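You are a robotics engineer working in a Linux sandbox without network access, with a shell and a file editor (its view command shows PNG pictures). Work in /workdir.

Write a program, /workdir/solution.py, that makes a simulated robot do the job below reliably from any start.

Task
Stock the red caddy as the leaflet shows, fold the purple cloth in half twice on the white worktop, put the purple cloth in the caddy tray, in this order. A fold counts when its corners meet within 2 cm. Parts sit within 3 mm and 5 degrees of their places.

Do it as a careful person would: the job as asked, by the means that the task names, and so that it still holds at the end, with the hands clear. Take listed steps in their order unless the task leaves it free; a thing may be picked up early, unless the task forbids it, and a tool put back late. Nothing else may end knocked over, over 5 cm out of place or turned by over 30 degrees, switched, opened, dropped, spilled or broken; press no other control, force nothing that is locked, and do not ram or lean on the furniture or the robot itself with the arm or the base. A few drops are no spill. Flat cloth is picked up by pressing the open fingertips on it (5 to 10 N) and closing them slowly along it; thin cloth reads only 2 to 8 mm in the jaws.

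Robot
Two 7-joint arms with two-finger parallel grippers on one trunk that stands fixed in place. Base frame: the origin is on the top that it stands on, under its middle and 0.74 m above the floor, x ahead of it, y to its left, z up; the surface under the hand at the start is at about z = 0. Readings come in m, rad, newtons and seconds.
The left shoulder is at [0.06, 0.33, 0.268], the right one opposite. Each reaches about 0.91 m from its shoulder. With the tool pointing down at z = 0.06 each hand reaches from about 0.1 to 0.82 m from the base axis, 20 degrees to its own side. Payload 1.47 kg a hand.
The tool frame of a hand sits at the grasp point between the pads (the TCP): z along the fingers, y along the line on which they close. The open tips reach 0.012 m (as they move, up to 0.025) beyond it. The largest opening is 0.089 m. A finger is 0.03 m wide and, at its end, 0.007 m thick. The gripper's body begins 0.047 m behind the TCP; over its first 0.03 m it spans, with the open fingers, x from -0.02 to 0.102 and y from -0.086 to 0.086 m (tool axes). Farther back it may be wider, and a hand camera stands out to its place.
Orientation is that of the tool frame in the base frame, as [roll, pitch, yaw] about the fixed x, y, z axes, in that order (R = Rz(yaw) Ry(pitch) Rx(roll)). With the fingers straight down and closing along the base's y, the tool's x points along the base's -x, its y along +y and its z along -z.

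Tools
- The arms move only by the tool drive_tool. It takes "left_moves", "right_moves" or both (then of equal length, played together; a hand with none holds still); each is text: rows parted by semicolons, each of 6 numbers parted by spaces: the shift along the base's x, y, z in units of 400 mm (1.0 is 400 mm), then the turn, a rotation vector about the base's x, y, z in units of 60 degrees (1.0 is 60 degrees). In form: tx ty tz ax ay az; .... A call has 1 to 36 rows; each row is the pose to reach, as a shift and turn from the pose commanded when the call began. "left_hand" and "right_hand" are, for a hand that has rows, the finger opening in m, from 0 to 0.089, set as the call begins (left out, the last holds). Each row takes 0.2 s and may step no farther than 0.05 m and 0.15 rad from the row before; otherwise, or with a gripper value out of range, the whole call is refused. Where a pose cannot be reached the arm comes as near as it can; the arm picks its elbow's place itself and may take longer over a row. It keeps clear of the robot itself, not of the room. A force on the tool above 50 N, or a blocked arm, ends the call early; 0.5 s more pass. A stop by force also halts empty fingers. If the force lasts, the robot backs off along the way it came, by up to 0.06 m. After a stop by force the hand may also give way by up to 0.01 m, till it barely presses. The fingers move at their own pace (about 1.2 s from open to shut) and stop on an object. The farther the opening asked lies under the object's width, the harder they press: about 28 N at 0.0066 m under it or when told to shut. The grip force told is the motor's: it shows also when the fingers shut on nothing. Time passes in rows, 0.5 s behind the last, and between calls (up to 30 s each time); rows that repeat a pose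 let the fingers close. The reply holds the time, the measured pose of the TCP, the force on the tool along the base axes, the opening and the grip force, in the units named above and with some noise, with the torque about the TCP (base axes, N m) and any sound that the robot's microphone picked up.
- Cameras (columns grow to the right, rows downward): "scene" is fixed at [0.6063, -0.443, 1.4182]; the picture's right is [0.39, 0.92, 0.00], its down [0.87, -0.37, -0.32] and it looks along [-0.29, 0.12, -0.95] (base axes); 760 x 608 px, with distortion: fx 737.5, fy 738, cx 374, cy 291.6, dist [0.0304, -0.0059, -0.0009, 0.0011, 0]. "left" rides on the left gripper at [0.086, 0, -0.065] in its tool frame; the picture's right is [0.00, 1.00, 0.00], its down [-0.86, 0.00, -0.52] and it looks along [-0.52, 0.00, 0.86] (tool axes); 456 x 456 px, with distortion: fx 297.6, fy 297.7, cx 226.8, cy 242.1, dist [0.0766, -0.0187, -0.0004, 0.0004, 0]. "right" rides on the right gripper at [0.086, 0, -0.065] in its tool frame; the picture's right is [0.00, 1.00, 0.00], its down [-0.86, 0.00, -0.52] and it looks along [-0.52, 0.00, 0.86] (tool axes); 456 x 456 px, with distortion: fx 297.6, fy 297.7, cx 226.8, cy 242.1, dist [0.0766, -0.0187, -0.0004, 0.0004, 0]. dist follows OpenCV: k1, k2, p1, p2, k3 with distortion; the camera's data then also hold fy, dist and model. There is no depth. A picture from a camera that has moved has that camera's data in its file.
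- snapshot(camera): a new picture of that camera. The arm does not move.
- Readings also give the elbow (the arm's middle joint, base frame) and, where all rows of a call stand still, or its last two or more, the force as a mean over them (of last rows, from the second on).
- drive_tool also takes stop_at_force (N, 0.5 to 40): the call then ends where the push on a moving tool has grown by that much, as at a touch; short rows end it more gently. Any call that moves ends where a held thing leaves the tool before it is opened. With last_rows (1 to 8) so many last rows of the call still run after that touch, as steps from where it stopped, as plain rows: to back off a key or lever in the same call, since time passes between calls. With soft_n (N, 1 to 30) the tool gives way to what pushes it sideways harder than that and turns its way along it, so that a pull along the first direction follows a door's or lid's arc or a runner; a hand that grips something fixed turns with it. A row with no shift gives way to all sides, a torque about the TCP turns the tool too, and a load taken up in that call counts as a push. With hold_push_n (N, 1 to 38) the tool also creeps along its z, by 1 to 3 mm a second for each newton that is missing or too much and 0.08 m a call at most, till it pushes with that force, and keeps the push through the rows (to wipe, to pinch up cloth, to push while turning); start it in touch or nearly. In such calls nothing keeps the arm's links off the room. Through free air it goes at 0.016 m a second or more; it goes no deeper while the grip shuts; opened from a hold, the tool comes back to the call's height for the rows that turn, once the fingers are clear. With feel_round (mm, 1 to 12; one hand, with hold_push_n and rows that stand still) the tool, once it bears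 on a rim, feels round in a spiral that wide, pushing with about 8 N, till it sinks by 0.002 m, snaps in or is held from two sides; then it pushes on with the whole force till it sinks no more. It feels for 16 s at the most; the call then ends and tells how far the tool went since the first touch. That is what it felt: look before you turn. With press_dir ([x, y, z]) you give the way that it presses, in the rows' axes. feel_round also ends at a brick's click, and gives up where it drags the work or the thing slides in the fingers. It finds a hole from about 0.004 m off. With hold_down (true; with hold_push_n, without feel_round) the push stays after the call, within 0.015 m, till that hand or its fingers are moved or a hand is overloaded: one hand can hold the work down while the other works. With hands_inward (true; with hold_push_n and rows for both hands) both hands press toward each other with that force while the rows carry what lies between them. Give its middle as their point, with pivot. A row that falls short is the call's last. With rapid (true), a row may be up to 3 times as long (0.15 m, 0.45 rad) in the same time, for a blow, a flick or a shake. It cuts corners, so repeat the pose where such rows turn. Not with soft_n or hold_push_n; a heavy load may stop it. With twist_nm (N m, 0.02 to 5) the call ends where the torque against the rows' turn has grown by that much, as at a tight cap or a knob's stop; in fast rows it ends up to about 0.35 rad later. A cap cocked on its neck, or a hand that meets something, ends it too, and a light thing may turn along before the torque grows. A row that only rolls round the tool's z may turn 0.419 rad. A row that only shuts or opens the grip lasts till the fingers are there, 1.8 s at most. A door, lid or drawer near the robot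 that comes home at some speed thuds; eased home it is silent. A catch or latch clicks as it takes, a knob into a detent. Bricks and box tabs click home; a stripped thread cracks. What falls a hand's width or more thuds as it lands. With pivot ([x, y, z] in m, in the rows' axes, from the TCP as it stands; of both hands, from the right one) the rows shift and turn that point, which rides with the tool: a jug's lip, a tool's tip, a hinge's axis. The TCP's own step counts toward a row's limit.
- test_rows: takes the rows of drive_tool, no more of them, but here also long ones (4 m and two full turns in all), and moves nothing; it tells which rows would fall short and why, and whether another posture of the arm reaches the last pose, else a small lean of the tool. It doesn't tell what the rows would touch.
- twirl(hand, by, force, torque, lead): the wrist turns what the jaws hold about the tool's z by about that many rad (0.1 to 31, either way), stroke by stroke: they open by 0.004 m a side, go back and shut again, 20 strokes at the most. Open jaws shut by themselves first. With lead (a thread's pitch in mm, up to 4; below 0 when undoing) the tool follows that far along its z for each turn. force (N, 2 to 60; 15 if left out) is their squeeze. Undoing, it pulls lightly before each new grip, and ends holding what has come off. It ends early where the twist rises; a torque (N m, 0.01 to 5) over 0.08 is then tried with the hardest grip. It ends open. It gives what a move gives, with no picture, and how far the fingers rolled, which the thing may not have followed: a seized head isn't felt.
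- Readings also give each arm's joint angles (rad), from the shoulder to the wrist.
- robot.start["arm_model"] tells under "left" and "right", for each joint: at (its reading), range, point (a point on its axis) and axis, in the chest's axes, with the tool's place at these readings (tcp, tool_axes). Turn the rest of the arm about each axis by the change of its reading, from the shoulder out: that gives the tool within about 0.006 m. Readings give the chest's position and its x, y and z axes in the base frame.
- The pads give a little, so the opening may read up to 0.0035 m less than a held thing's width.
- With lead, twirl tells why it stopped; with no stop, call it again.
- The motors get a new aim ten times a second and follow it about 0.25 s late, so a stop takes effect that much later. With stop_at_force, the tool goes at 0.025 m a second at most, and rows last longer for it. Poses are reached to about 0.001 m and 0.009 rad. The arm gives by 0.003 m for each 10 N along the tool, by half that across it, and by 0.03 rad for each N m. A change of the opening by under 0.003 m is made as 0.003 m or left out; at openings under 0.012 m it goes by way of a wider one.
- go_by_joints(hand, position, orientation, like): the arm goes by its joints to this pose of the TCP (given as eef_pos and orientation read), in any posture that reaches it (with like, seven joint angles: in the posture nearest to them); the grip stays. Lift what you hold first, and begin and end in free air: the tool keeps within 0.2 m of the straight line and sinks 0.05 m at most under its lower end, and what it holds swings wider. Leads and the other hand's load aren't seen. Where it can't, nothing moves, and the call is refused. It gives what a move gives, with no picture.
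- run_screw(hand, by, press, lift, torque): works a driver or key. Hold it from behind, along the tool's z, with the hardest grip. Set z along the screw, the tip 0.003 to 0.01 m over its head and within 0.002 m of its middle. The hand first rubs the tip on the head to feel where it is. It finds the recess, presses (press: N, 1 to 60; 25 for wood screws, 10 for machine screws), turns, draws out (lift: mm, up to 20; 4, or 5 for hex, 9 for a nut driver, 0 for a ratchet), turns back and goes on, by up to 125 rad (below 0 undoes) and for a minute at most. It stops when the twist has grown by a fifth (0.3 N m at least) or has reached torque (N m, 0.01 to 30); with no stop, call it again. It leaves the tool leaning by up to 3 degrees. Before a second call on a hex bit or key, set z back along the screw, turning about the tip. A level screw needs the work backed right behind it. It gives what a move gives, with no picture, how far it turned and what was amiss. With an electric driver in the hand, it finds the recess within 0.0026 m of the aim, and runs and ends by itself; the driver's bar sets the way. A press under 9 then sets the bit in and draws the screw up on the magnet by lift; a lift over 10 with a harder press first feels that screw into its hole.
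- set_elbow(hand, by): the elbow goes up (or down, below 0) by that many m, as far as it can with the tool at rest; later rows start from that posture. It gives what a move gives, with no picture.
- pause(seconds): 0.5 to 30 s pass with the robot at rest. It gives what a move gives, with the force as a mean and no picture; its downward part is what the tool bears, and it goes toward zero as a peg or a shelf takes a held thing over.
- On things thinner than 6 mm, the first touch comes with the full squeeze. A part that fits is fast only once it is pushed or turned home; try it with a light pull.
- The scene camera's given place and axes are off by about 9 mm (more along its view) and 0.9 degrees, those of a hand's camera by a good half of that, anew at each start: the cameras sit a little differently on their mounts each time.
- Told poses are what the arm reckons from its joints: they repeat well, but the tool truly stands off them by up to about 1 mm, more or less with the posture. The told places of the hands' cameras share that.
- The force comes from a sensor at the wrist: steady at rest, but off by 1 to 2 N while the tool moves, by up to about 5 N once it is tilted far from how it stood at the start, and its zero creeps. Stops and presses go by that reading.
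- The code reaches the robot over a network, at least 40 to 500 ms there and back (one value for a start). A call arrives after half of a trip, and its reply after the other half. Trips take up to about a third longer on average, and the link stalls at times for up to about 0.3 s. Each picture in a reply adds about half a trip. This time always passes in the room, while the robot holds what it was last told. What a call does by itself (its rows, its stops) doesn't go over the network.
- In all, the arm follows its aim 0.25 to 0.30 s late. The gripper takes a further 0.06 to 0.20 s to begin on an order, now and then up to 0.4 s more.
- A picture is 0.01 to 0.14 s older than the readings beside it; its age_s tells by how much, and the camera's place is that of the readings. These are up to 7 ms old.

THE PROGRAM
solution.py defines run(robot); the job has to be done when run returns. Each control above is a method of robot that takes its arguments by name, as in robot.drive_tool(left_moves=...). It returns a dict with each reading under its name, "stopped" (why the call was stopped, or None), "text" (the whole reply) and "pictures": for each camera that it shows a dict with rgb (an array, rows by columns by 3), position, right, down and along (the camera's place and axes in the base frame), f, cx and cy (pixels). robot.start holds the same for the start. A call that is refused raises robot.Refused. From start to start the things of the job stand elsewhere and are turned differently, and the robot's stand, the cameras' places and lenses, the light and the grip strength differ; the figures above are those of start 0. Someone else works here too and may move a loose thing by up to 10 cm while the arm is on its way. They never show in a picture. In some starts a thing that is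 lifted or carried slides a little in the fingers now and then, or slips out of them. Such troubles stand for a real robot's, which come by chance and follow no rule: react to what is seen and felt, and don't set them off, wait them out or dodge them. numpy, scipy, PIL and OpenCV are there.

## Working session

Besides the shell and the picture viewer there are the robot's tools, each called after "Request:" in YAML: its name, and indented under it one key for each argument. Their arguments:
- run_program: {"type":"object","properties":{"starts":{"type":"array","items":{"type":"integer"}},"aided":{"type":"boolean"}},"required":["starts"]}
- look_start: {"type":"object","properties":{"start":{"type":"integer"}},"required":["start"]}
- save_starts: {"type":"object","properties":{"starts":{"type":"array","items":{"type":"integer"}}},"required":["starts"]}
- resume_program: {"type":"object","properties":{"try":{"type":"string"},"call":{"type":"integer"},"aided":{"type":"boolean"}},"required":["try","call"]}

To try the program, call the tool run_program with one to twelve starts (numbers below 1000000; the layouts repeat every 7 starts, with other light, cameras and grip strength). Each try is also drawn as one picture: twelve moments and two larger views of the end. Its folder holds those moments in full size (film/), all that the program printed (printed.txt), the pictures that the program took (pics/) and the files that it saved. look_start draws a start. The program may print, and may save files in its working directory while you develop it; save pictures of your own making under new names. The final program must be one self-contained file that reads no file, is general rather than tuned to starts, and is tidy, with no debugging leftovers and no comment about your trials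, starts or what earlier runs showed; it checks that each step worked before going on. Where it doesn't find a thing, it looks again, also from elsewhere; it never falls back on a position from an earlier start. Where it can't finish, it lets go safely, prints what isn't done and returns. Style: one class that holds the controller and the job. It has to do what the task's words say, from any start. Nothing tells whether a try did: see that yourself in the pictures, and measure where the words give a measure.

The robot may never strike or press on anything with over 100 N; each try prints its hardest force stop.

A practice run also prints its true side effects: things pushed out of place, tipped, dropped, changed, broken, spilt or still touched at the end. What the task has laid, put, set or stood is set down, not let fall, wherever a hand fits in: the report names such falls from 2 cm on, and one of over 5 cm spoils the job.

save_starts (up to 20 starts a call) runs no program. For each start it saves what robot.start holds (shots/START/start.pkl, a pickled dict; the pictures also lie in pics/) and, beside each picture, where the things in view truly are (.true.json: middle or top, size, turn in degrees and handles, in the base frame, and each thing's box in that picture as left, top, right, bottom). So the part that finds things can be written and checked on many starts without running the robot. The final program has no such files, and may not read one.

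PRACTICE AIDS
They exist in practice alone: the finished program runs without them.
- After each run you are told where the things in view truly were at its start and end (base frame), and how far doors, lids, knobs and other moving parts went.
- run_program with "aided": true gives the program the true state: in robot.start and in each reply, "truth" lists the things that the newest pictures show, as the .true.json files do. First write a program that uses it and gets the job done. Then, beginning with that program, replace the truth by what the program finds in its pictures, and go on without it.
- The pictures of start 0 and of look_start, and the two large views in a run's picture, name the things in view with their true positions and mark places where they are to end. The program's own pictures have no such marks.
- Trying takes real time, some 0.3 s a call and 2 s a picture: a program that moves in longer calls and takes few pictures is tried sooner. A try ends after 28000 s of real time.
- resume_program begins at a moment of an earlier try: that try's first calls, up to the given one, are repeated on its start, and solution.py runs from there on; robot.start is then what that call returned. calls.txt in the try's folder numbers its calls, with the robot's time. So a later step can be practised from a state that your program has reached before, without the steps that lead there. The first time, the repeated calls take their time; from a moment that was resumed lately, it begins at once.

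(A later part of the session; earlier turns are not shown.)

```bash
cd /workdir && cat src/15_cloth_vision.py && cat dev/f1.py dev/cl.py dev/dbg.py
```

```text
# ---------------------------------------------------------------- the cloth

def cloth_plan(views, z=0.002):
    """The cloth from above, a millimetre to the cell: the places that are purple in every view that shows them."""
    def judged(grid):
        pixels = [project(view, grid) for view in views]
        shown = [pick(view.free, at) for view, at in zip(views, pixels)]
        bare = [seen & (sample(view.masks["purple"], at) < 0.5) for view, at, seen in zip(views, pixels, shown)]
        return np.any(shown, axis=0) & ~np.any(bare, axis=0), np.any(shown, axis=0)

    coarse = plan_grid(WORKTOP[0], np.add(WORKTOP[1], 0.06), 0.006, z)
    labels, count = ndimage.label(ndimage.binary_opening(judged(coarse)[0]))
    if not count:
        return None
    spots = coarse[labels == np.bincount(labels[labels > 0]).argmax()]
    grid = plan_grid(spots.min(0) - 0.07, spots.max(0) + 0.07, 0.001, z)
    cloth, shown = judged(grid)
    labels = ndimage.label(ndimage.binary_closing(cloth, iterations=1))[0]
    cloth = ndimage.binary_fill_holes(labels == np.bincount(labels[labels > 0]).argmax())
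    outline = max(cv2.findContours(np.uint8(cloth), cv2.RETR_EXTERNAL, cv2.CHAIN_APPROX_NONE)[0], key=len)[:, 0]
    cells = outline[:, 1], outline[:, 0]
    return SimpleNamespace(grid=grid, cloth=cloth, outline=grid[cells], hidden=disc_mean(~shown, 10)[cells] > 0.01)


def on_plan(plan, layer, points):
    return pick(layer, (points - plan.grid[0, 0])[..., 1::-1] / 0.001)


def disc_mean(layer, radius):
    disc = np.float32(np.hypot(*np.ogrid[-radius:radius + 1, -radius:radius + 1]) <= radius)
    return cv2.filter2D(np.float32(layer), -1, disc / disc.sum(), borderType=cv2.BORDER_CONSTANT)


def outward(plan, at):
    """The way out of the cloth at a place of its outline."""
    return unit(at - plan.grid[plan.cloth & (np.linalg.norm(plan.grid - at, axis=2) < 0.02)].mean(0))


def tips_of(plan):
    """The outline's pointed places, each with the way that it points and the cloth's share of discs round it."""
    shares = np.column_stack([on_plan(plan, disc_mean(plan.cloth, radius), plan.outline) for radius in (7, 16)])
    blunt = shares.mean(1)
    tips = []
    for k in np.flatnonzero((blunt == ndimage.minimum_filter1d(blunt, 41, mode="wrap")) & ~plan.hidden):
        at = plan.outline[k]
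        if all(np.linalg.norm(at - tip.at) > 0.01 for tip in tips):
            tips.append(SimpleNamespace(at=at, out=outward(plan, at), shares=shares[k]))
    return tips


def quadrangle(plan):
    """The corners of the four straight sides that fit the cloth's outline, and how far the outline strays from them."""
    outline = plan.outline[:, :2]
    corners = cv2.boxPoints(cv2.minAreaRect(np.float32(outline * 1000))) / 1000.0
    for _ in range(3):
        ways = unit(np.roll(corners, -1, 0) - corners)
        normals = ways[:, ::-1] * (1, -1)
        off = np.abs(outline @ normals.T - (corners * normals).sum(1))
        lines = [cv2.fitLine(np.float32(outline[off.argmin(1) == k] * 1000), cv2.DIST_L1, 0, 0.01, 0.01).ravel()
                 for k in range(4)]
        rows = np.array([(way_y, -way_x, (way_y * x - way_x * y) / 1000) for way_x, way_y, x, y in lines])
        corners = np.array([np.linalg.lstsq(rows[[k - 1, k], :2], rows[[k - 1, k], 2], rcond=None)[0] for k in range(4)])
    return np.column_stack([corners, np.zeros(4)]), float(off.min(1).max())


def oblong(plan, across_x, along_y, rough=0.009):
    """The corners (near right, near left, far left, far right) if the cloth lies as a neat oblong of this size."""
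    corners, stray = quadrangle(plan)
    corners = corners[np.argsort([(-90.0 - bearing(corner - corners.mean(0))) % 360 for corner in corners])]
    sides = np.linalg.norm(corners - np.roll(corners, -1, 0), axis=1)
    fits = all(low < side < high for side, (low, high) in zip(sides, (along_y, across_x) * 2))
    return corners if fits and stray < rough else None


def far_part(plan):
    """The outline of the cloth's farthest 19 cm."""
    return SimpleNamespace(outline=np.maximum(plan.outline, (plan.outline[:, 0].max() - 0.19, -np.inf, -np.inf)))


def at_outline(plan, points):
    return plan.outline[cdist(points, plan.outline).argmin(1)]


def bite_of(plan, tip, depth):
    """Where, which way and how wide the open fingers go down to take in a tip: a narrow one by its last `depth`."""
    if tip.shares[1] > 0.24:
        return tip.at - (depth + 0.011) * tip.out, bearing(tip.out), 0.04
    near = plan.grid[plan.cloth & (np.linalg.norm(plan.grid - tip.at, axis=2) < 0.06)]
    off = np.linalg.norm(near - tip.at, axis=1)
    end, rest = near[off < 0.012], near[off > 0.018]
    options = []
    for yaw in bearing(tip.out) + np.arange(-90, 91, 5):
        out, side = heading(yaw), heading(yaw + 90)
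        middle = out * ((end @ out).max() - depth + 0.015) + side * (end @ side).mean()
        beyond = np.maximum(np.abs((rest - middle) @ np.column_stack([out, side])) - (0.015, 0.022), 0.0)
        options.append((nearness(np.linalg.norm(beyond, axis=1), 0.016).sum() + abs(yaw - bearing(tip.out)) / 5, yaw, middle))
    _, yaw, middle = min(options, key=lambda option: option[0])
    return middle, yaw, 0.03


def purple_share(views, points):
    """How many of the points that the views show are cloth in them."""
    pixels = [project(view, points) for view in views]
    shown = sum(pick(view.free, at).sum() for view, at in zip(views, pixels))
    return sum(pick(view.free & view.masks["purple"], at).sum() for view, at in zip(views, pixels)) / max(shown, 1)
def run(robot):
    spy=Spy(robot); j=Job(spy); spy.limit=1900
    ctrace(j,spy)
    st=j.stock
    def st2(): st(); print('STOCKED',spy.last['time_s'],'real %.0f'%(time.time()-spy.t0),{h:[np.round(j.white[h],1).tolist(),np.round(j.mount[h],5).tolist(),np.round(j.caddy,5).tolist()] for h in HANDS})
    j.stock=st2
    try: j.run()
    except TimeoutError as e: print('GAVE UP',e)
    print('real %.0f'%(time.time()-spy.t0))
def resumed(robot,n):
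    spy=Spy(robot); j=Job(spy)
    for h in HANDS: j.white[h],j.mount[h],j.caddy=(np.array(x) for x in CALS[n][h])
    j.stocked=list(PARTS); spy.extra=lambda:dict(mount=dict(j.mount),white=dict(j.white),caddy=j.caddy)
    return spy,j
def scene(spy,tag=''):
    spy.tag=tag; r=spy.snapshot(camera='scene'); return corners(spy,tag)
def corners(spy,tag=''):
    t=spy.truth['purple cloth']; c=np.array(t['own_corners'])
    print(f"[{spy.last['time_s']:.0f} s{spy.n-1}]",tag,np.round(c*1000).astype(int).tolist(),'open',t.get('lies_open'),'top',t.get('top_z')); return c
def hands(j):
    for h in HANDS: print('   ',h,j.pose(h)[0],'w',j.opening(h),'F',j.state[h+'_ft_force'],'q',np.round(j.state[h+'_joint angles'],2))
def pinch(j,hand,point,axes,opening=0.04,push=7):
    j.move(hand,tipped(point+UP*0.015,axes,opening),jaws=opening,rest=2)
    j.move(hand,tipped(point-UP*0.012,axes,opening),step=0.004,stop_at_force=4)
    j.move(hand,j.aim[hand],rest=2,hold_push_n=push)
    j.move(hand,j.aim[hand],jaws=0.0,rest=8,hold_push_n=push)
    print('pinch',hand,j.opening(hand),j.pose(hand)[0])
def path(j,pts,yl,yr,RL,RR,**k):
    return j.drive({'left':[tipped([x,yl,z],RL) for x,z in pts],'right':[tipped([x,yr,z],RR) for x,z in pts]},**k)
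def overview(j,spy,tag):
    j.park('left'); j.swing('right',np.array([0.30,-0.24,0.27]),tool(0,-8)); spy.tag=tag; v=j.look('right'); corners(spy,tag); return v
def lay_forward(j,spy,yl,yr,RL,RR,x0=0.16,x1=0.40,hang=0.28):
    path(j,[(x0,hang+0.05),(x0,hang-0.01)],yl,yr,RL,RR,rest=3); corners(spy,'touch')
    path(j,[((x0+x1)/2,0.11),(x1,0.012)],yl,yr,RL,RR,step=0.02,rest=2)
def release(j,hs=HANDS,w=0.04,up=0.1):
    j.drive({h:[j.aim[h]] for h in hs},jaws={h:w for h in hs})
    j.drive({h:[(j.aim[h][0]+UP*up,j.aim[h][1])] for h in hs},step=0.025)
def taut(j,limit=3.0,step=0.008,most=30):
    for k in range(most):
        d=unit(j.aim['left'][0]-j.aim['right'][0])
        f=(np.array(j.state['right_ft_force'])-j.state['left_ft_force'])@d/2
        if f>limit: break
        j.drive({'left':[(j.aim['left'][0]+d*step/2,j.aim['left'][1])],'right':[(j.aim['right'][0]-d*step/2,j.aim['right'][1])]},rest=2)
    print('taut',np.linalg.norm(j.pose('left')[0]-j.pose('right')[0]),f)
def tip_near(j,hand,at,side,h=0.16):
    """look from straight above at the tip nearest to `at`"""
    R=tool(side); p=at_height(at+0.015*heading(side),h)-R@CAMERA_AT
    if np.linalg.norm(p-j.aim[hand][0])<0.15 and np.linalg.norm(turn_between(R,j.aim[hand][1]))<1.2: j.move(hand,(p,R),jaws=0.06,rest=1)
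    else: j.swing(hand,p,R)
    v=j.look(hand); pl=cloth_plan([v]); ts=tips_of(pl)
    return min(ts,key=lambda t:np.linalg.norm(t.at-at))
def pinch2(j,hand,point,axes,opening=0.04,push=7,slow=False):
    j.move(hand,tipped(point+UP*0.012,axes,opening),jaws=opening,rest=1)
    j.move(hand,tipped(point-UP*0.012,axes,opening),step=0.005,stop_at_force=4)
    j.move(hand,j.aim[hand],rest=2,hold_push_n=push)
    if slow:
        for w in np.arange(opening-0.008,0.011,-0.008): j.move(hand,j.aim[hand],jaws=w,rest=1,hold_push_n=push)
    j.move(hand,j.aim[hand],jaws=0.0,rest=5,hold_push_n=push)
    return j.opening(hand)
def pinch_both(j,spots,opening=0.04,push=7):
    """spots: {hand:(point,axes)}"""
    j.drive({h:[tipped(p+UP*0.012,R,opening)] for h,(p,R) in spots.items()},jaws={h:opening for h in spots},rest=1)
    for h,(p,R) in spots.items():
        j.move(h,tipped(p-UP*0.012,R,opening),step=0.005,stop_at_force=4)
        j.move(h,j.aim[h],rest=2,hold_push_n=push)
        j.move(h,j.aim[h],jaws=0.0,rest=5,hold_push_n=push)
        print('pinch',h,j.opening(h),j.pose(h)[0]-p)
def gaps(c):
    d=cdist(c,c)*1000; return ' '.join('%d%d:%.0f'%(a,b,d[a,b]) for a in range(4) for b in range(a+1,4))
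def pairpath(j,pts,off,RL,RR,**k):
    off=np.array(off)
    return j.drive({'left':[tipped(np.array(p)+off,RL) for p in pts],'right':[tipped(np.array(p)-off,RR) for p in pts]},**k)
def ctrace(j,spy):
    spy.extra=lambda:dict(mount=dict(j.mount),white=dict(j.white),caddy=j.caddy)
    trace(j,spy,['stretch','lay_out','lay_alone','take_flank','fold_first','fold_second','stow','put_down','next_step'])
    vc=j.view_cloth
    def vc2(*a):
        spy.tag='view'; pl=vc(*a)
        if pl is None: print('no plan'); return pl
        q,s=quadrangle(pl); q=q[np.argsort([(-90.0 - bearing(c - q.mean(0))) % 360 for c in q])]
        t='sides %s stray %.0f'%(np.round(np.linalg.norm(q-np.roll(q,-1,0),axis=1)*1000).astype(int),s*1000)
        if 'purple cloth' in spy.truth: c=np.array(spy.truth['purple cloth']['own_corners']); print(f"[{spy.last['time_s']:.0f} s{spy.n-1}] view",str(np.round(c*1000).astype(int).tolist()).replace(' ',''),t,'gaps',np.sort(np.round(cdist(c,c)[np.triu_indices(4,1)]*1000).astype(int))[[0,1,5]])
        else: print(f"[{spy.last['time_s']:.0f} s{spy.n-1}] view",t)
        return pl
    j.view_cloth=vc2
    ru=j.pinch
    def ru2(g,*a):
        r=ru(g,*a); print('     pinch',*['%s %s yaw %.0f w %.1f'%(h,np.round(j.fingertips(h)*1000).astype(int),yaw_of(j.pose(h)[1]),j.opening(h)*1000) for h in g]); return r
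    j.pinch=ru2
    bt=j.best_tip
    def bt2(pl,h,*a):
        t=bt(pl,h,*a)
        if t is None: print('     no tip',h); return t
        c=np.array(spy.truth['purple cloth']['own_corners']) if 'purple cloth' in spy.truth else np.zeros((4,3)); d=np.linalg.norm((c-t.at)[:,:2],axis=1)
        print('     tip',h,t.at[:2],'@%.0f'%bearing(t.out),(t.shares*100).astype(int),'corner %d at %.0f mm'%(d.argmin(),d.min()*1000)); return t
    j.best_tip=bt2
def lview(j,spy,tag):
    j.swing('left',np.array([0.3,-0.2,0.27]),tool(0,-8)); j.set_jaws('left',0.089); spy.tag=tag; v=j.look('left'); print('   ',gaps(corners(spy,tag))); return v
def shots(j,spy,tag,hs=HANDS):
    for h in hs: spy.tag=tag; spy.snapshot(camera=h)
    c=corners(spy,tag); print('    w',[j.opening(h) for h in HANDS],gaps(c))
def ys(spy,tag,cam='left'):
    spy.snapshot(camera=cam); c=np.array(spy.truth['purple cloth']['own_corners']); print(tag,'y',np.round(c[:,1]*1000).astype(int),'x',np.round(c[:,0]*1000).astype(int),'z',np.round(c[:,2]*1000).astype(int),'max %.0f'%(cdist(c,c).max()*1000))
def edge_x(j,y):
    j.hover('left',*j.fingers_at('left',(0.36,y,0.08),0,0.06),0.06)
    pl=cloth_plan([j.look('left')]); o=pl.outline; return o[np.abs(o[:,1]-y)<0.01][:,0].max()
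def trial(j,spy,y,opening,push,stepw,inset=0.013):
    x=edge_x(j,y); h='left'; z=np.zeros(3)
    j.press(h,np.array([x-inset,y,0.0]),0,opening,push,2)
    if stepw:
        for w in np.arange(opening-stepw,0.0115,-stepw): j.shift(h,z,jaws=w,hold_push_n=push)
    j.shift(h,z,jaws=0.0,rest=5,hold_push_n=push); w=j.opening(h)
    spy.tag='%g %g %g w%.1f'%(opening,push,stepw,w*1000); spy.snapshot(camera=h)
    print(spy.n-1,'y %.3f x %.3f'%(y,x),spy.tag,'z %.4f'%j.pose(h)[0][2])
    if x>0.385: j.shift(h,heading(180)*(x-0.378),step=0.005,hold_push_n=3)
    for w in np.arange(0.016,opening+0.006,0.012): j.shift(h,z,jaws=w,rest=1,hold_push_n=5)
    j.shift(h,UP*0.03); print('   ',j.pose(h)[0],j.aim[h][0],j.opening(h))

import pickle, time
np.set_printoptions(precision=4, suppress=True, linewidth=170)
class Spy:
    """wraps the robot: saves every picture with the state, logs stops"""
    def __init__(s,robot,verbose=False):
        s._r=robot; s.Refused=robot.Refused; s.start=dict(robot.start); s.start.setdefault('arm_model',MODEL); s.last=s.start; s.n=0; s.tag=''; s.truth={}; s.verbose=verbose; s.t0=time.time(); s.limit=1e9
        s.note(s.start)
    def note(s,r):
        for t in r.get('truth') or []: s.truth[t['name']]=t
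    def __getattr__(s,name):
        f=getattr(s._r,name)
        def call(**kw):
            if time.time()-s.t0>s.limit: raise TimeoutError('dev limit')
            try: r=f(**kw)
            except s.Refused as x:
                print('  REFUSED',name,str(x)[:150]); raise
            if name=='snapshot':
                s.note(r); c=kw['camera']; d=dict(r['pictures'][c]); d['truth']=r.get('truth'); d['tag']=s.tag; d['hand']=c
                d['state']={k:v for k,v in s.last.items() if k not in('pictures','text','truth','arm_model')}
                d['extra']=s.extra() if 'extra' in s.__dict__ else None
                pickle.dump(d,open(f's{s.n:03d}_{c}.pkl','wb')); s.n+=1
            elif name!='test_rows':
                s.last=r
                far='out of reach' in r['text']
                if far or (r['stopped'] and 'stop_at_force' not in kw) or s.verbose:
                    for h in HANDS:
                        if h+'_moves' in kw or kw.get('hand')==h: print(f"  [{r['time_s']:.1f}] {s.tag} {name} {h} {np.array(r[h+'_eef_pos'])} w {r[h+'_width']} F {r[h+'_ft_force']} q {np.round(r[h+'_joint angles'],2)} {'SHORT' if far else ''} {r['stopped'] or ''}")
                if far and s.verbose is not None: print('     ',[l[:300] for l in r['text'].split('\n') if 'reach' in l])
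                for l in r['text'].split('\n'):
                    if any(k in l.lower() for k in('sound','thud','heard','microphone')): print(f"  [{r['time_s']:.1f}] SOUND",l[:200])
            return r
        return call
import builtins
_logf=[None]
def print(*a,**k):
    if _logf[0] is None: _logf[0]=open('log.txt','w')
    builtins.print(*a,**k,file=_logf[0]); _logf[0].flush()
def brief(v):
    if isinstance(v,SimpleNamespace): return getattr(v,'name','view')
    if isinstance(v,np.ndarray): return str(np.round(v,4)).replace('\n','') if v.shape!=(3,3) else 'yaw%.0f/z%s'%(bearing(np.cross(v[:,1],-UP)),np.round(v[:,2],2)) if v.size<10 else 'arr'
    if isinstance(v,(tuple,list)): return '('+', '.join(brief(x) for x in v)+')' if len(v)<6 else '[%d]'%len(v)
    if isinstance(v,float): return '%.4f'%v
    return str(v)[:60]
def trace(j,spy,names):
    spy.extra=lambda:dict(mount=dict(j.mount),white=dict(j.white),caddy=j.caddy)
    for n in names:
        def mk(n,f):
            def g(*a,**k):
                old=spy.tag; spy.tag=n
                try: r=f(*a,**k)
                except Trouble as e:
                    print(f"[{spy.last['time_s']:.0f}] {n} TROUBLE {str(e)[:90]}"); raise
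                finally: spy.tag=old
                print(f"[{spy.last['time_s']:.0f} s{spy.n-1}] {n}",' '.join(brief(x) for x in a if isinstance(x,(SimpleNamespace,str)))[:30],'->',brief(r) if not(isinstance(r,np.ndarray) and r.size>12) else 'arr')
                if n=='survey': print('   ',{k:brief(v) for k,v in j.loose.items()})
                return r
            return g
        setattr(j,n,mk(n,getattr(j,n)))
```

```bash
cd /workdir && ls runs | grep -E "^09[0-6]" | tr '\n' ' '; echo; ls runs/*start156*/ | head -50; cat runs/*start156*/log.txt | cut -c1-220 | head -30; cat dev/pics.py
```

```text
090_start146 090_start147 090_start148 090_start149 090_start150 090_start151 090_start152 090_start153 090_start154 090_start155 090_start156 090_start157 091_start147 092_start147 093_start1005 093_start1012 093_start1019 093_start1026 093_start1033 093_start1040 093_start1047 093_start1054 093_start1061 093_start1068 093_start1075 093_start1082 094_start1089 094_start1096 094_start1103 094_start1110 094_start1117 094_start1124 094_start1131 094_start1138 094_start1145 094_start1152 094_start1159 094_start1166 095_start1173 095_start1180 095_start1187 095_start1194 095_start1201 095_start1208 095_start1215 095_start1222 095_start1229 095_start1236 095_start1243 095_start1250 096_start1257 096_start1264 096_start1271 096_start1278 096_start1285 096_start1292 096_start1299 096_start1306 096_start1313 096_start1320 096_start1327 096_start1334 
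calls.txt
film
film.png
log.txt
pics
printed.txt
s000_left.pkl
s001_left.pkl
s002_left.pkl
s003_left.pkl
s004_left.pkl
s005_right.pkl
s006_right.pkl
s007_right.pkl
s008_right.pkl
s009_right.pkl
s010_right.pkl
s011_right.pkl
s012_right.pkl
s013_right.pkl
s014_right.pkl
s015_right.pkl
s016_right.pkl
s017_right.pkl
s018_right.pkl
s019_right.pkl
s020_right.pkl
s021_right.pkl
s022_right.pkl
s023_right.pkl
s024_right.pkl
s025_right.pkl
s026_right.pkl
s027_right.pkl
s028_right.pkl
s029_right.pkl
s030_left.pkl
s031_right.pkl
s032_right.pkl
s033_left.pkl
s034_right.pkl
s035_right.pkl
solution.py
KIND {'w': 0.089, 'dy': -0.003, 'rw': 0.0415}
[80 s15] measure_held cleaner can view -> True
[89 s15] lower_into_socket cleaner can -> True
[126 s18] measure_held dye can view -> True
[136 s18] lower_into_socket dye can -> True
[177 s21] measure_held developer can view -> True
[186 s21] lower_into_socket developer can -> True
[224 s24] measure_held lamp view -> True
[233 s24] lower_into_socket lamp -> True
[275 s27] measure_held crayon view -> True
[283 s27] lower_into_socket crayon -> True
STOCKED 293.6 real 218 {'left': [[189.0, 185.0, 179.0], [-0.00175, -0.00216, 0.00661, 0.0006, 0.00229, 0.0034], [0.10722, 0.09427, -0.01746]], 'right': [[183.0, 183.0, 177.0], [0.00221, 0.00355, 0.00452, -0.00087, 0.0008
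[304 s29] view [[198,-319,1],[143,-220,1],[334,-243,1],[223,-389,2]] sides [117 206 227 179] stray 24 gaps [ 74 113 192]
     tip left [ 0.333 -0.242] @-55 [30 21] corner 2 at 1 mm
     pinch left [ 345 -237    0] yaw -11 w 1.7
[333 s31] view [[194,-316,1],[142,-233,1],[334,-122,49],[333,-393,2]] sides [109 244 317 231] stray 26 gaps [ 98 159 275]
     tip right [ 0.332 -0.392] @-65 [31 27] corner 3 at 1 mm
     pinch right [ 325 -375    1] yaw -62 w 2.4
[367 s32] stretch  -> 0.2710
[383 s34] lay_out  -> True
[383 s34] next_step view found -> laid
[392 s35] view [[190,-396,1],[228,-104,1],[410,-77,-72],[424,-379,-87]] sides [315 214 306 223] stray 17 gaps [198 251 394]
LOST
real 413
import sys,glob,pickle,numpy as np,cv2
# usage: pics.py cols scale run:idx run:idx ...
cols=int(sys.argv[1]); sc=float(sys.argv[2]); ims=[]
for a in sys.argv[3:]:
    if a.endswith(('.png','.jpg')): im=cv2.imread(a); lab=a[-18:]
    else:
        r,i=a.split(':'); f=glob.glob('/workdir/runs/%s/s%03d_*.pkl'%(r,int(i)))[0]; p=pickle.load(open(f,'rb')); im=np.ascontiguousarray(np.array(p['rgb'])[...,::-1]); lab='%s %s %s'%(r[-7:],i,p['tag'])
    im=cv2.resize(im,None,fx=sc*456/im.shape[0],fy=sc*456/im.shape[0],interpolation=cv2.INTER_AREA); cv2.putText(im,lab,(3,12),0,0.4,(0,255,255),1); ims.append(im)
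h=max(i.shape[0] for i in ims); w=max(i.shape[1] for i in ims); o=np.zeros((h*((len(ims)-1)//cols+1),w*cols,3),np.uint8)
for k,i in enumerate(ims): o[k//cols*h:k//cols*h+i.shape[0],k%cols*w:k%cols*w+i.shape[1]]=i
cv2.imwrite('/workdir/v/a.png',o)
```

```bash
cd /workdir && cat src/30_stock.py
```

```text
    # ------------------------------------------------------------ the caddy

    def search_caddy(self, hand):
        """Looks from one place after another till the caddy shows; returns that view."""
        for eye, side in (((0.42, 0.08, 0.36), -15), ((0.40, -0.12, 0.40), -30), ((0.42, 0.22, 0.40), 15),
                          ((0.45, 0.0, 0.50), 0)):
            view = self.look_from(hand, eye, at_height(eye - 0.2 * heading(side), 0.0), side)
            if view is None:
                continue
            self.white[hand] = self.white[hand] * white_of(view)
            view = self.look(hand)
            place = rough_caddy(view)
            if place is not None:
                self.caddy = place
                return view
        raise Trouble("the caddy was not found")

    def calibrate(self, hand):
        """Finds the caddy, and from its rims seen from several sides how the hand's camera truly sits."""
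        for height in (0.24, 0.28, 0.21):
            self.mount[hand] = np.zeros(6)
            views = [self.search_caddy(hand)]
            row = on_caddy(self.caddy, 0.0, 0.0, RIM_Z)
            for across_row, along_row, lower in ((0.18, 0.14, 0.0), (0.11, 0.0, 0.03), (0.12, -0.16, 0.0)):
                eye = on_caddy(self.caddy, across_row, along_row, height - lower)
                views.append(self.look_from(hand, eye, row, bearing(eye - row)))
            fit = fit_caddy([view for view in views if view is not None], self.caddy, PARTS)
            self.shift(hand, UP * (0.28 - self.aim[hand][0][2]))
            if fit is not None and fit[2] < 0.4:
                self.mount[hand], self.caddy = fit[:2]
                return
        raise Trouble("the caddy's sockets could not be measured")

    def refind_caddy(self, part=None):
        """Finds the caddy anew from over its tray, whatever stands in it or is held."""
        eye = on_caddy(self.caddy, 0.2, 0.0, 0.33)
        self.glide(*aimed(eye, on_caddy(self.caddy, 0.06, 0.0, 0.0), self.caddy[2]), part, within=0.05)
        view = self.look("right")
        place, score = match_rims(view, self.caddy, PARTS, 0.004)
        if score < 0.3:
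            place = rough_caddy(view)
            if place is None:
                raise Trouble("the caddy is not where it was")
            place = match_rims(view, place, PARTS, 0.02)[0]
        refitted = refit_caddy(view, place, PARTS, self.hidden_in(view, part))
        self.caddy = place if refitted is None else refitted

    def hidden_in(self, view, part):
        """The pixels that the stocked parts and the held one hide."""
        position, axes = self.pose("right")
        hidden = np.zeros_like(view.free)
        for other in self.stocked:
            hidden |= covered_by(view, above_rim(other), at_height(self.seat(other), RIM_Z), UP)
        if part is not None:
            hidden |= covered_by(view, part, position + axes @ self.held[0], axes @ self.held[1])
        return hidden

    def seat(self, part):
        return on_caddy(self.caddy, 0.0, part.seat, FLOOR_Z)

    def in_caddy(self, places, out):
        """Whether places lie over the caddy, no farther than `out` from its row toward the tray."""
        across_row, along_row, _ = np.transpose((places - at_height(self.caddy, 0.0)) @ tool(self.caddy[2]))
        return (across_row > -TRAY[0]) & (across_row < out) & (np.abs(along_row) < TRAY[3])

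    def obstacles(self, but=None):
        """Posts for the parts, wherever they are, and for the caddy's walls and its row."""
        posts = [BRACKET]
        for part in PARTS:
            if part in self.stocked:
                posts += posts_of(part, self.seat(part))
            elif part is not but and part.name in self.loose:
                posts += posts_of(part, *self.loose[part.name])
        along, out = np.arange(TRAY[2], TRAY[3] + 0.004, 0.007), np.arange(-TRAY[0], TRAY[1], 0.007)
        walls = [(x, y) for x in (-TRAY[0], 0.0, TRAY[0] - 0.002, TRAY[1] + 0.002) for y in along]
        walls += [(x, y) for x in out for y in (TRAY[2] - 0.002, TRAY[3] + 0.002)]
        return posts + [(*on_caddy(self.caddy, x, y, 0.0)[:2], 0.003, RIM_Z) for x, y in walls]

    # ------------------------------------------------------------ finding the parts

    def survey(self, wide):
        """Looks over the worktop from several sides and notes where the loose parts are."""
        places = [(-20, 0.40), (-45, 0.40), (-70, 0.40), (-95, 0.40)]
        if wide:
            places = [(68, 0.66), (52, 0.55), (35, 0.45), (8, 0.40)] + places
        self.shift("right", UP * max(0.25 - self.aim["right"][0][2], 0.0), jaws=JAWS_OPEN)
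        views = [self.look("right") for way, radius in places
                 if self.swing("right", self.around("right", way, radius, 0.3), tool(way))]
        grid = plan_grid(WORKTOP[0], WORKTOP[1] if wide else (WORKTOP[1][0], -0.1), 0.004, 0.0).reshape(-1, 3)
        for x, y, radius, _ in TALL:
            grid = grid[np.hypot(grid[:, 0] - x, grid[:, 1] - y) > radius + 0.01]
        on_row = grid[self.in_caddy(grid, TRAY[0])] + UP * RIM_Z
        coarse = plan_grid(*WORKTOP, 0.015, 0.015).reshape(-1, 3)
        purple, shown = (sum(pick(view.free & mask, project(view, coarse)) for view, mask in zip(views, masks))
                         for masks in ([view.masks["purple"] for view in views], [True] * len(views)))
        self.heap = [(x, y, 0.012, HEAP_Z) for x, y, _ in coarse[purple > 0.5 * shown]]
        self.loose = {}
        for part in sorted(PARTS, key=lambda p: p.paint[0][0] == "white"):
            if part in self.stocked:
                pose = (self.seat(part), UP)
            else:
                *pose, score = best_pose(views, part, *standing_poses(np.vstack([grid, on_row])))
                if wide and score < 0.5:
                    *lying, lying_score = best_pose(views, part, *lying_poses(part, grid[::2], (0.002, 0.022), 15))
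                    pose, score = (lying, lying_score) if lying_score > score else (pose, score)
                if score < 0.25:
                    continue
                self.loose[part.name] = tuple(pose)
            for view in views:
                view.free &= ~(covered_by(view, part, *pose) & ~view.masks["white"])

    def refresh(self, view, wanted):
        """Checks the standing parts against a new view; returns whether the wanted one was seen."""
        seen = False
        for part in PARTS:
            foot, axis = self.loose.get(part.name, (None, None))
            if foot is None or axis[2] < 0.98 or not paint_share(view, part, foot[None], axis[None])[1][0]:
                continue
            for spread in (0.012, 0.125):
                places = plan_grid(foot[:2] - spread, foot[:2] + spread, 0.002, foot[2]).reshape(-1, 3)
                found, _, score = best_pose([view], part, *standing_poses(places))
                if score > 0.45:
                    found = fit_part([view], part, lambda v: (found + np.r_[v, 0.0], UP), np.full(2, 0.01))[0]
                    self.loose[part.name] = (found, UP)
                    seen |= part is wanted
                    break
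        return seen

    def measure_lying(self, part):
        """Looks at a fallen part from close by and from several sides; returns its foot and axis."""
        foot, axis = self.loose[part.name]
        middle = foot + axis * height_of(part) / 2
        out = middle - self.base("right")
        ahead = np.interp(np.hypot(*out[:2]), (0.12, 0.3), (0.22, 0.12))
        views = []
        for side in bearing(out) + np.array([-45, -10, 30, -75, -105, 60, -130]):
            if len(views) < 3:
                views += filter(None, [self.look_from("right", middle + ahead * heading(side) + UP * 0.27, middle, side)])
        if len(views) < 2:
            raise Trouble(f"the hand can't get a look at the fallen {part.name}")
        places = plan_grid(middle[:2] - 0.045, middle[:2] + 0.045, 0.004, 0.0).reshape(-1, 3)
        foot, axis, _ = best_pose(views, part, *lying_poses(part, places, np.arange(0.002, 0.045, 0.007), 10))
        floor = FLOOR_Z * self.in_caddy(middle, TRAY[1])
        *pose, score = max((fit_lying(views, part, end, way, floor)
                            for end, way in ((foot, axis), (foot + axis * height_of(part), -axis))), key=lambda f: f[2])
        if score < 0.45:
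            raise Trouble(f"the fallen {part.name} is not where it was")
        self.loose[part.name] = tuple(pose)
        return pose

    def measure_held(self, part, view):
        """Corrects the held part's foot and axis in the tool frame by a view; returns whether it still sits well.

        One view hardly tells a sideways slide from a tilt, so the smaller change is preferred.
        """
        def search(slides, tilts, asides):
            slide, tilt, aside = (g.reshape(-1, 1) for g in np.meshgrid(slides, np.radians(tilts), asides))
            tilted = np.cos(tilt) * axis + np.sin(tilt) * sideways
            feet = foot + pads * axis - (pads + slide) * tilted + aside * sideways
            return best_pose([view], part, position + feet @ axes.T, tilted @ axes.T)

        if self.opening("right") < part.grip * 0.55:
            raise Trouble(f"the {part.name} slipped out of the hand")
        position, axes = self.pose("right")
        foot, axis = self.held
        pads, sideways = float((UP * 0.008 - foot) @ axis), np.cross((0, 1, 0), axis)
        fits = [search(np.arange(-0.004, 0.02, 0.0007), np.arange(-5, 5.1, 0.5), (-0.0008, 0.0, 0.0008))]
        fits += [search(np.arange(-0.004, 0.028, 0.0015), np.arange(-most, most + 1, 1.5), np.arange(-14, 15) * 0.0015)
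                 for most in (4.5, 33)]
        kind = np.argmax([fit[2] + bonus for fit, bonus in zip(fits, (0.16, 0.0, -0.2))])
        foot, axis, share = fit_part([view], part, bent(*fits[kind][:2], pads),
                                     np.array([0.0005, 0.0005, 0.001, 0.01, 0.01]), reaches=(3, 2))
        if share > 0.4 or kind:
            self.held = (foot - position) @ axes, axis @ axes
        return kind == 0 and fits[0][2] > 0.5 and self.opening("right") > part.grip * 0.75

    # ------------------------------------------------------------ handling the parts

    def route(self, goal):
        """A line for the right hand that keeps off its column, the worktop's edges and the parts that stand about."""
        start = self.aim["right"][0]
        if np.hypot(*(goal - start)[:2]) < 0.1:
            return np.array([start, goal])
        grid = plan_grid(*WORKTOP, 0.01, 0.0)
        cost = 1 + 30000 * nearness(np.linalg.norm(grid - self.base("right"), axis=2), 0.205)
        cost += 80 * nearness(np.minimum(grid[..., :2] - WORKTOP[0], WORKTOP[1] - grid[..., :2]).min(2), 0.2)
        for x, y, _, _ in TALL:
            cost += 300 * nearness(np.linalg.norm(grid - (x, y, 0), axis=2), 0.15)
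        for foot in [foot for foot, _ in self.loose.values()] + [self.seat(part) for part in self.stocked]:
            cost += 60 * nearness(np.linalg.norm((grid - foot)[..., :2], axis=2), 0.12)
        for across_row, along_row, weight in ((0.0, TRAY[2], 30), (-0.07, 0.0, 100)):
            place = on_caddy(self.caddy, across_row, along_row, 0.0)
            cost += weight * nearness(np.linalg.norm(grid - place, axis=2), 0.14)
        return cheapest_way(grid, cost, start, goal)

    def glide(self, position, axes, part=None, jaws=None, within=0.004):
        """Takes the right hand to a pose: up, across no higher than needed, and down; slowly if it holds a part."""
        points = hand_points(jaws or self.opening("right"))[::3]
        if part is not None:
            points = np.vstack([points, part_points(part, *self.held)])
        step = 0.035 if part is None else 0.016
        poses = [self.aim["right"]] + self.along("right", self.route(position), axes, step)
        posts = np.array(self.obstacles() + self.heap)
        heights = []
        for at, turned in poses:
            spread = points @ turned.T
            over = cdist(posts[:, :2], (at + spread)[:, :2]) < posts[:, 2:3] + 0.022
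            heights.append(np.max(over * posts[:, 3:] - spread[:, 2]) + (0.035 if part is None else 0.02))
        heights = np.maximum(ndimage.maximum_filter1d(heights, 3), [at[2] for at, _ in poses])
        heights = np.max(heights - 0.02 * np.abs(np.subtract.outer(*[np.arange(len(poses))] * 2)), axis=1)
        path = [(at_height(at, z), turned) for (at, turned), z in zip(poses, heights)]
        if self.move("right", *path, (position, axes), step=step + 0.011, jaws=jaws, rest=1):
            raise Trouble(self.state["stopped"])
        if not self.arrived("right", position, within):
            raise Trouble("the right hand could not get to its place")

    def best_grasp(self, options, opening, part, aside=0.0):
        """Of (cost, position, axes) options, the cheapest with room for the fingers that the arm gets to and from."""
        points = np.vstack([hand_points(opening), hand_points(min(opening, part.grip))])
        posts = [post for post in self.obstacles(but=part) + TALL if np.hypot(*(options[0][1][:2] - post[:2])) < 0.22]
        ranked = []
        for cost, position, axes in options:
            roll = wrap(bearing(position - self.base("right")) - yaw_of(axes))
            room = clearance(points @ axes.T + position, posts)
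            cost += sum(nearness(np.linalg.norm(position - p) + 0.05 * np.linalg.norm(axes - a), 0.05) for p, a in self.tried)
            if room > 0.0015 and abs(roll) < 168:
                ranked.append((cost + abs(roll) / 900 - min(room, 0.012) / 0.02, position, axes))
        line = self.route(at_height(options[0][1] + aside, max(options[0][1][2] + 0.06, 0.2)))
        for _, position, axes in sorted(ranked, key=lambda option: option[0])[:16]:
            visit = [(at, axes) for at in (position + UP * 0.055, position, position + UP * 0.04, line[-1])]
            if self.reaches("right", *self.along("right", line, axes, 0.035)[::-4][::-1], *visit):
                self.tried.append((position, axes))
                return position, axes
        return None

    def take(self, part, position, axes):
        """Lowers the open hand round a part and closes on it."""
        if self.move("right", (position, axes), step=0.01, stop_at_force=4, rest=1):
            raise Trouble(f"the hand met something on its way down to the {part.name}")
        self.set_jaws("right", 0.0)
        if not part.grip * 0.75 < self.opening("right") < part.grip + 0.002:
            raise Trouble(f"the {part.name} was not between the fingers")
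        foot, axis = self.loose.pop(part.name)
        self.held = (foot - position) @ axes * (1, 0, 1), unit(axis @ axes * (1, 0, 1))

    def pick_standing(self, part):
        """Takes a standing part by its top."""
        opening = min(part.grip + 0.024, JAWS_OPEN)
        for _ in range(4):
            foot = self.loose[part.name][0]
            pads = foot + UP * (height_of(part) - part.depth - 0.008)
            out = foot - self.base("right")
            least = np.interp(np.hypot(*out[:2]), (0.11, 0.14, 0.2, 0.21), (20, 14, 7, 0))
            options = []
            for lean in (least, least + 8, least + 16):
                for roll in range(-150, 151, 15) if lean == 0 else range(-30, 31, 15):
                    axes = tool(bearing(out) + roll, lean)
                    options.append((lean / 30 + abs(roll) / 600, pads - 0.008 * axes[:, 2], axes))
            grasp = self.best_grasp(options, opening, part)
            if grasp is None:
                raise Trouble(f"there is no room to take the {part.name}")
            position, axes = grasp
            above = at_height(position, foot[2] + height_of(part) + 0.045)
            self.glide(above + unit(out) * least / 700, axes, jaws=opening)
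            if not self.refresh(self.look("right"), part):
                raise Trouble(f"the {part.name} is not where it was")
            moved = self.loose[part.name][0] - foot
            if np.linalg.norm(moved) < 0.008:
                self.move("right", (above + moved - UP * 0.01, axes))
                return self.take(part, position + moved, axes)
        raise Trouble(f"the {part.name} does not stay put")

    def carried_to(self, foot, axes, axis=UP):
        """The tool pose, turned as little as may be from `axes`, that has the held part at `foot` along `axis`."""
        way = np.cross(axes @ self.held[1], axis)
        axes = turn(unit(way) * np.arctan2(np.linalg.norm(way), axes @ self.held[1] @ axis)) @ axes
        return foot - axes @ self.held[0], axes

    def let_go(self, part, gap, away):
        self.held = None
        self.set_jaws("right", min(part.grip + gap, JAWS_OPEN))
        self.shift("right", away, step=0.025)

    def set_in_tray(self, part):
        """Sets the held part down in the middle of the tray by touch: upright if the grasp allows, else on its side."""
        foot = on_caddy(self.caddy, 0.135, -0.02, FLOOR_Z)
        way = bearing(foot - self.base("right"))
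        axes, axis = tool(way - 15, 30 * self.held[0][0] / height_of(part)), UP
        if self.held[1][2] > -0.5:
            camera_at_top = self.held[1][0] > 0
            axes, axis = tool(way - 145 * camera_at_top), heading(way + (-145 if camera_at_top else 180))
            foot = on_caddy(self.caddy, 0.16, 0.02, FLOOR_Z + part.grip / 2) - axis * height_of(part) / 2
        position, axes = self.carried_to(foot, axes, axis)
        self.glide(position + UP * 0.04, axes, part)
        self.measure_held(part, self.look("right"))
        position, axes = self.carried_to(foot, axes, axis)
        self.move("right", (position + UP * 0.03, axes), (position - UP * 0.012, axes), step=0.004, stop_at_force=2)
        self.let_go(part, 0.03, -0.05 * axes[:, 2] + UP * 0.03)
        self.loose[part.name] = (foot, axis)

    def pick_lying(self, part, ways):
        """Takes a fallen part in an early one of these ways (height up it, yaw from its axis, lean, roll) that fits."""
        foot, axis = self.loose[part.name]
        for opening in (part.grip + 0.018, part.grip + 0.008):
            options = []
            for height, yaw, lean, roll in ways:
                axes = turn(axis * np.radians(roll)) @ tool(bearing(axis) + yaw, lean)
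                lowest = (hand_points(part.grip) @ axes.T)[:, 2].min()
                depth = min(part.grip / 2 - 0.003, 0.014 + abs(lean) / 4000 + abs(roll) / 2000) + 0.012 * abs(axis[2])
                options.append((len(options) / 60,
                                foot + axis * height - axes[:, 2] * (depth + lowest) / axes[2, 2], axes))
            grasp = self.best_grasp(options, opening, part)
            if grasp is not None:
                self.glide(grasp[0] + UP * (part.grip + 0.015), grasp[1], jaws=opening)
                self.take(part, *grasp)
                return True
        return False

    def roll_free(self, part):
        """Rolls a fallen part away from what it lies against, with the shut fingers on its back."""
        foot, axis = self.loose[part.name]
        posts, side = self.obstacles(but=part) + TALL, heading(bearing(axis) + 90)
        side = max(side, -side, key=lambda s: clearance(part_points(part, foot + 0.03 * s, axis), posts))
        top = foot + axis * height_of(part) * 0.45 + UP * (part.grip / 2 + tip_reach(0.0))
        options = [(abs(ahead), top + ahead * side, tool(bearing(side) + yaw))
                   for yaw in (0, 180) for ahead in (-0.005, 0.0, 0.005, 0.008)]
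        grasp = self.best_grasp(options, 0.0, part)
        if grasp is None:
            raise Trouble(f"there is no room to get at the fallen {part.name}")
        self.glide(grasp[0] + UP * 0.02, grasp[1], jaws=0.0)
        self.shift("right", -UP * 0.028, step=0.002, stop_at_force=2)
        stroke = 2 * (0.013 - (grasp[0] - top) @ side)
        self.shift("right", np.zeros(3), hold_push_n=4, rest=3)
        self.shift("right", side * stroke, step=0.002, hold_push_n=4, rest=4)
        self.shift("right", UP * 0.02, step=0.004)
        self.loose[part.name] = (foot + side * stroke / 2, axis)

    def stand_up(self, part):
        """Stands a fallen part up in the tray; where it lies awkwardly, it is first laid there the right way round."""
        length = height_of(part)
        for _ in range(5):
            foot, axis = self.measure_lying(part)
            hard = max(foot[2], foot[2] + axis[2] * length) < FLOOR_Z + part.grip / 2 + 0.003
            if hard and self.pick_lying(part, [(length * 0.76, 180, lean, 0) for lean in (-45, -38)]):
                return self.set_in_tray(part)
            if self.pick_lying(part, [(length * share, yaw, lean, roll)
                                      for lean, roll in ((0, 0), (0, 12), (0, -12), (20, 0), (-20, 0), (0, 24), (0, -24))
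                                      for share in (0.5, 0.65, 0.35, 0.78) for yaw in (180, 0)]):
                self.set_in_tray(part)
            else:
                self.roll_free(part)
            self.shift("right", UP * max(0.22 - self.aim["right"][0][2], 0.0), jaws=JAWS_OPEN)
        raise Trouble(f"the fallen {part.name} could not be stood up")

    def socket_pose(self, part):
        """The tool pose that seats the held part, or holds it a few millimetres short where the hand needs that."""
        options = []
        for yaw in range(-180, 180, 6):
            position, axes = self.carried_to(self.seat(part), tool(yaw))
            options += [(short / 0.015, position + UP * short, axes) for short in (0.0, 0.005, 0.01)]
        return self.best_grasp(options, part.grip + 0.008, part, 0.065 * heading(self.caddy[2]))

    def upright_in_socket(self, part, axes):
        """The tool pose near `axes` that has the held part in its socket; it leans off the other arm if it must."""
        for lean in (0, 2, 4):
            axis = unit(UP + np.radians(lean) * unit(self.seat(part) - self.base("left")))
            position, axes = self.carried_to(self.seat(part) + 0.02 * (UP - axis), axes, axis)
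            if self.reaches("right", (position + UP * 0.06, axes), (position, axes)):
                break
        return position, axes

    def lower_into_socket(self, part, position, axes, short, feel):
        """Takes the held part over its socket and down to this pose; returns whether it went in, else backs out."""
        def left_to_go():
            return (self.pose("right")[0] - position)[2]

        over = position + UP * (RIM_Z - FLOOR_Z + 0.012)
        if not self.move("right", (over + UP * 0.008, axes), (over, axes), step=0.005, stop_at_force=4, rest=1) \
                and self.arrived("right", over):
            self.move("right", (position + UP * (short or -0.003), axes), step=0.005, stop_at_force=3, rest=1)
            if self.opening("right") < part.grip * 0.55:
                raise Trouble(f"the {part.name} slipped out of the hand")
            if feel and left_to_go() > 0.02:
                self.move("right", self.aim["right"], hold_push_n=8, feel_round=3, press_dir=[0, 0, -1], rest=2)
                self.move("right", (at_height(self.aim["right"][0], position[2] + short), axes),
                          step=0.005, stop_at_force=3)
            if left_to_go() < 0.016:
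                return True
        self.shift("right", UP * (over[2] + 0.025 - self.aim["right"][0][2]), step=0.008)
        self.shift("right", 0.065 * heading(self.caddy[2]), step=0.016, rest=1)
        return False

    def insert(self, part, position, axes):
        """Measures part and socket from beside the socket, then lowers the part into it."""
        short = round((position + axes @ self.held[0])[2] - FLOOR_Z, 4)
        refound = False
        for attempt in range(4):
            beside = self.carried_to(on_caddy(self.caddy, 0.065, part.seat, RIM_Z + 0.025), axes)
            if not self.arrived("right", beside[0], 0.03):
                self.glide(*beside, part)
            view = self.look("right")
            if not self.measure_held(part, view):
                raise Trouble(f"the {part.name} slid in the fingers")
            position, axes = self.pose("right")
            place = refit_caddy(view, self.caddy, PARTS, self.hidden_in(view, part))
            if place is not None:
                self.caddy = place
            elif not refound:
                refound = True
                self.refind_caddy(part)
                continue
            drift = self.aim["right"][0] - position, turn_between(axes, self.aim["right"][1])
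            position, axes = self.upright_in_socket(part, axes)
            position, axes = position + drift[0], turn(drift[1]) @ axes
            if self.lower_into_socket(part, position, axes, short, attempt > 0):
                return self.leave_row(part)
        raise Trouble(f"the {part.name} does not go into its socket")

    def leave_row(self, part):
        """Lets go of a seated part and takes the hand up and out toward the tray, on a roomy way that the arm can go."""
        def room(way):
            spreads = (points + way[0] + share * way[1] - UP * 0.008 for share in np.linspace(0.1, 1.0, 10))
            return min(0.012, *(clearance(spread, posts) for spread in spreads))

        self.let_go(part, 0.012, UP * 0.035)
        self.loose[part.name] = (self.seat(part) + UP * 0.005, UP)
        position, axes = self.aim["right"]
        points, posts = position + hand_points(self.opening("right"))[::3] @ axes.T, self.obstacles()
        ways = sorted(((UP * rise, 0.09 * heading(self.caddy[2] + aside))
                       for rise in np.arange(0.005, 0.07, 0.01) for aside in (0, -20)), key=room, reverse=True)
        paths = [[(position + up, axes), (position + up, axes), (position + up + out, axes)] for up, out in ways]
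        self.move("right", *next((path for path in paths if self.reaches("right", *path)), paths[0]), step=0.025)

    def is_seated(self, part):
        """Whether the part shows in its socket, seen from over the tray."""
        places = np.vstack([self.seat(part) + plan_grid((-0.003, -0.003), (0.0035, 0.0035), 0.001, rise).reshape(-1, 3)
                            for rise in RIM_Z - FLOOR_Z + np.arange(0.0, 0.045, 0.002)])
        for along_row in min(part.seat, 0.03) + np.array([0.0, -0.05]):
            eye = on_caddy(self.caddy, 0.19, along_row, 0.28)
            self.glide(*aimed(eye, self.seat(part) + UP * 0.02, bearing(eye - self.seat(part))), jaws=JAWS_OPEN, within=0.05)
            foot, _, score = best_pose([self.look("right")], above_rim(part), *standing_poses(places))
            if score > 0.4 and foot[2] < RIM_Z + 0.009:
                return True
        return False

    def stock_part(self, part):
        if part.name not in self.loose:
            raise Trouble(f"the {part.name} was not found")
        if self.loose[part.name][1][2] < 0.98:
            self.stand_up(part)
        self.pick_standing(part)
        target = self.socket_pose(part)
        if target is None:
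            self.set_in_tray(part)
            self.pick_standing(part)
            target = self.socket_pose(part)
        if target is None:
            raise Trouble(f"the hand has no room at the {part.name}'s socket")
        self.insert(part, *target)
        if not self.is_seated(part):
            raise Trouble(f"the {part.name} does not show in its socket")

    def free_hand(self, part):
        """After a mishap: sets down what the right hand still holds, and opens it."""
        self.shift("right", np.zeros(3), rest=4)
        if self.held is not None and self.opening("right") > part.grip * 0.55:
            try:
                self.set_in_tray(part)
            except Trouble:
                self.shift("right", -UP * 0.2 * (self.opening("right") > part.grip * 0.55), step=0.005, stop_at_force=2)
        self.let_go(part, 0.03, UP * 0.06)
        self.shift("right", UP * max(0.22 - self.aim["right"][0][2], 0.0))
        self.swing("right", self.around("right", 35, 0.4, 0.27), tool(35))

    def stock(self):
        self.survey(wide=False)
        for part in PARTS:
            self.tried = []
            for attempt in range(9):
                try:
                    if attempt:
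                        self.free_hand(part)
                        self.refind_caddy()
                        if self.is_seated(part):
                            break
                        self.survey(wide=True)
                    self.stock_part(part)
                    break
                except Trouble as trouble:
                    print(f"Trying again: {trouble}")
            else:
                raise Trouble(f"the {part.name} could not be stocked")
            self.loose.pop(part.name, None)
            self.stocked.append(part)
```

```bash
cd /workdir && python3 dev/pics.py 3 1.0 090_start156:33 090_start156:34 090_start156:35 && grep -h "view\|LOST" runs/09[3-6]*/log.txt | grep -B1 LOST | cut -c1-200
```

```text
[256 s29] view [[176,-418,1],[216,-112,1],[196,-127,1],[179,-384,11]] sides [302 110 327 120] stray 25 gaps [ 25  36 309]
LOST
```

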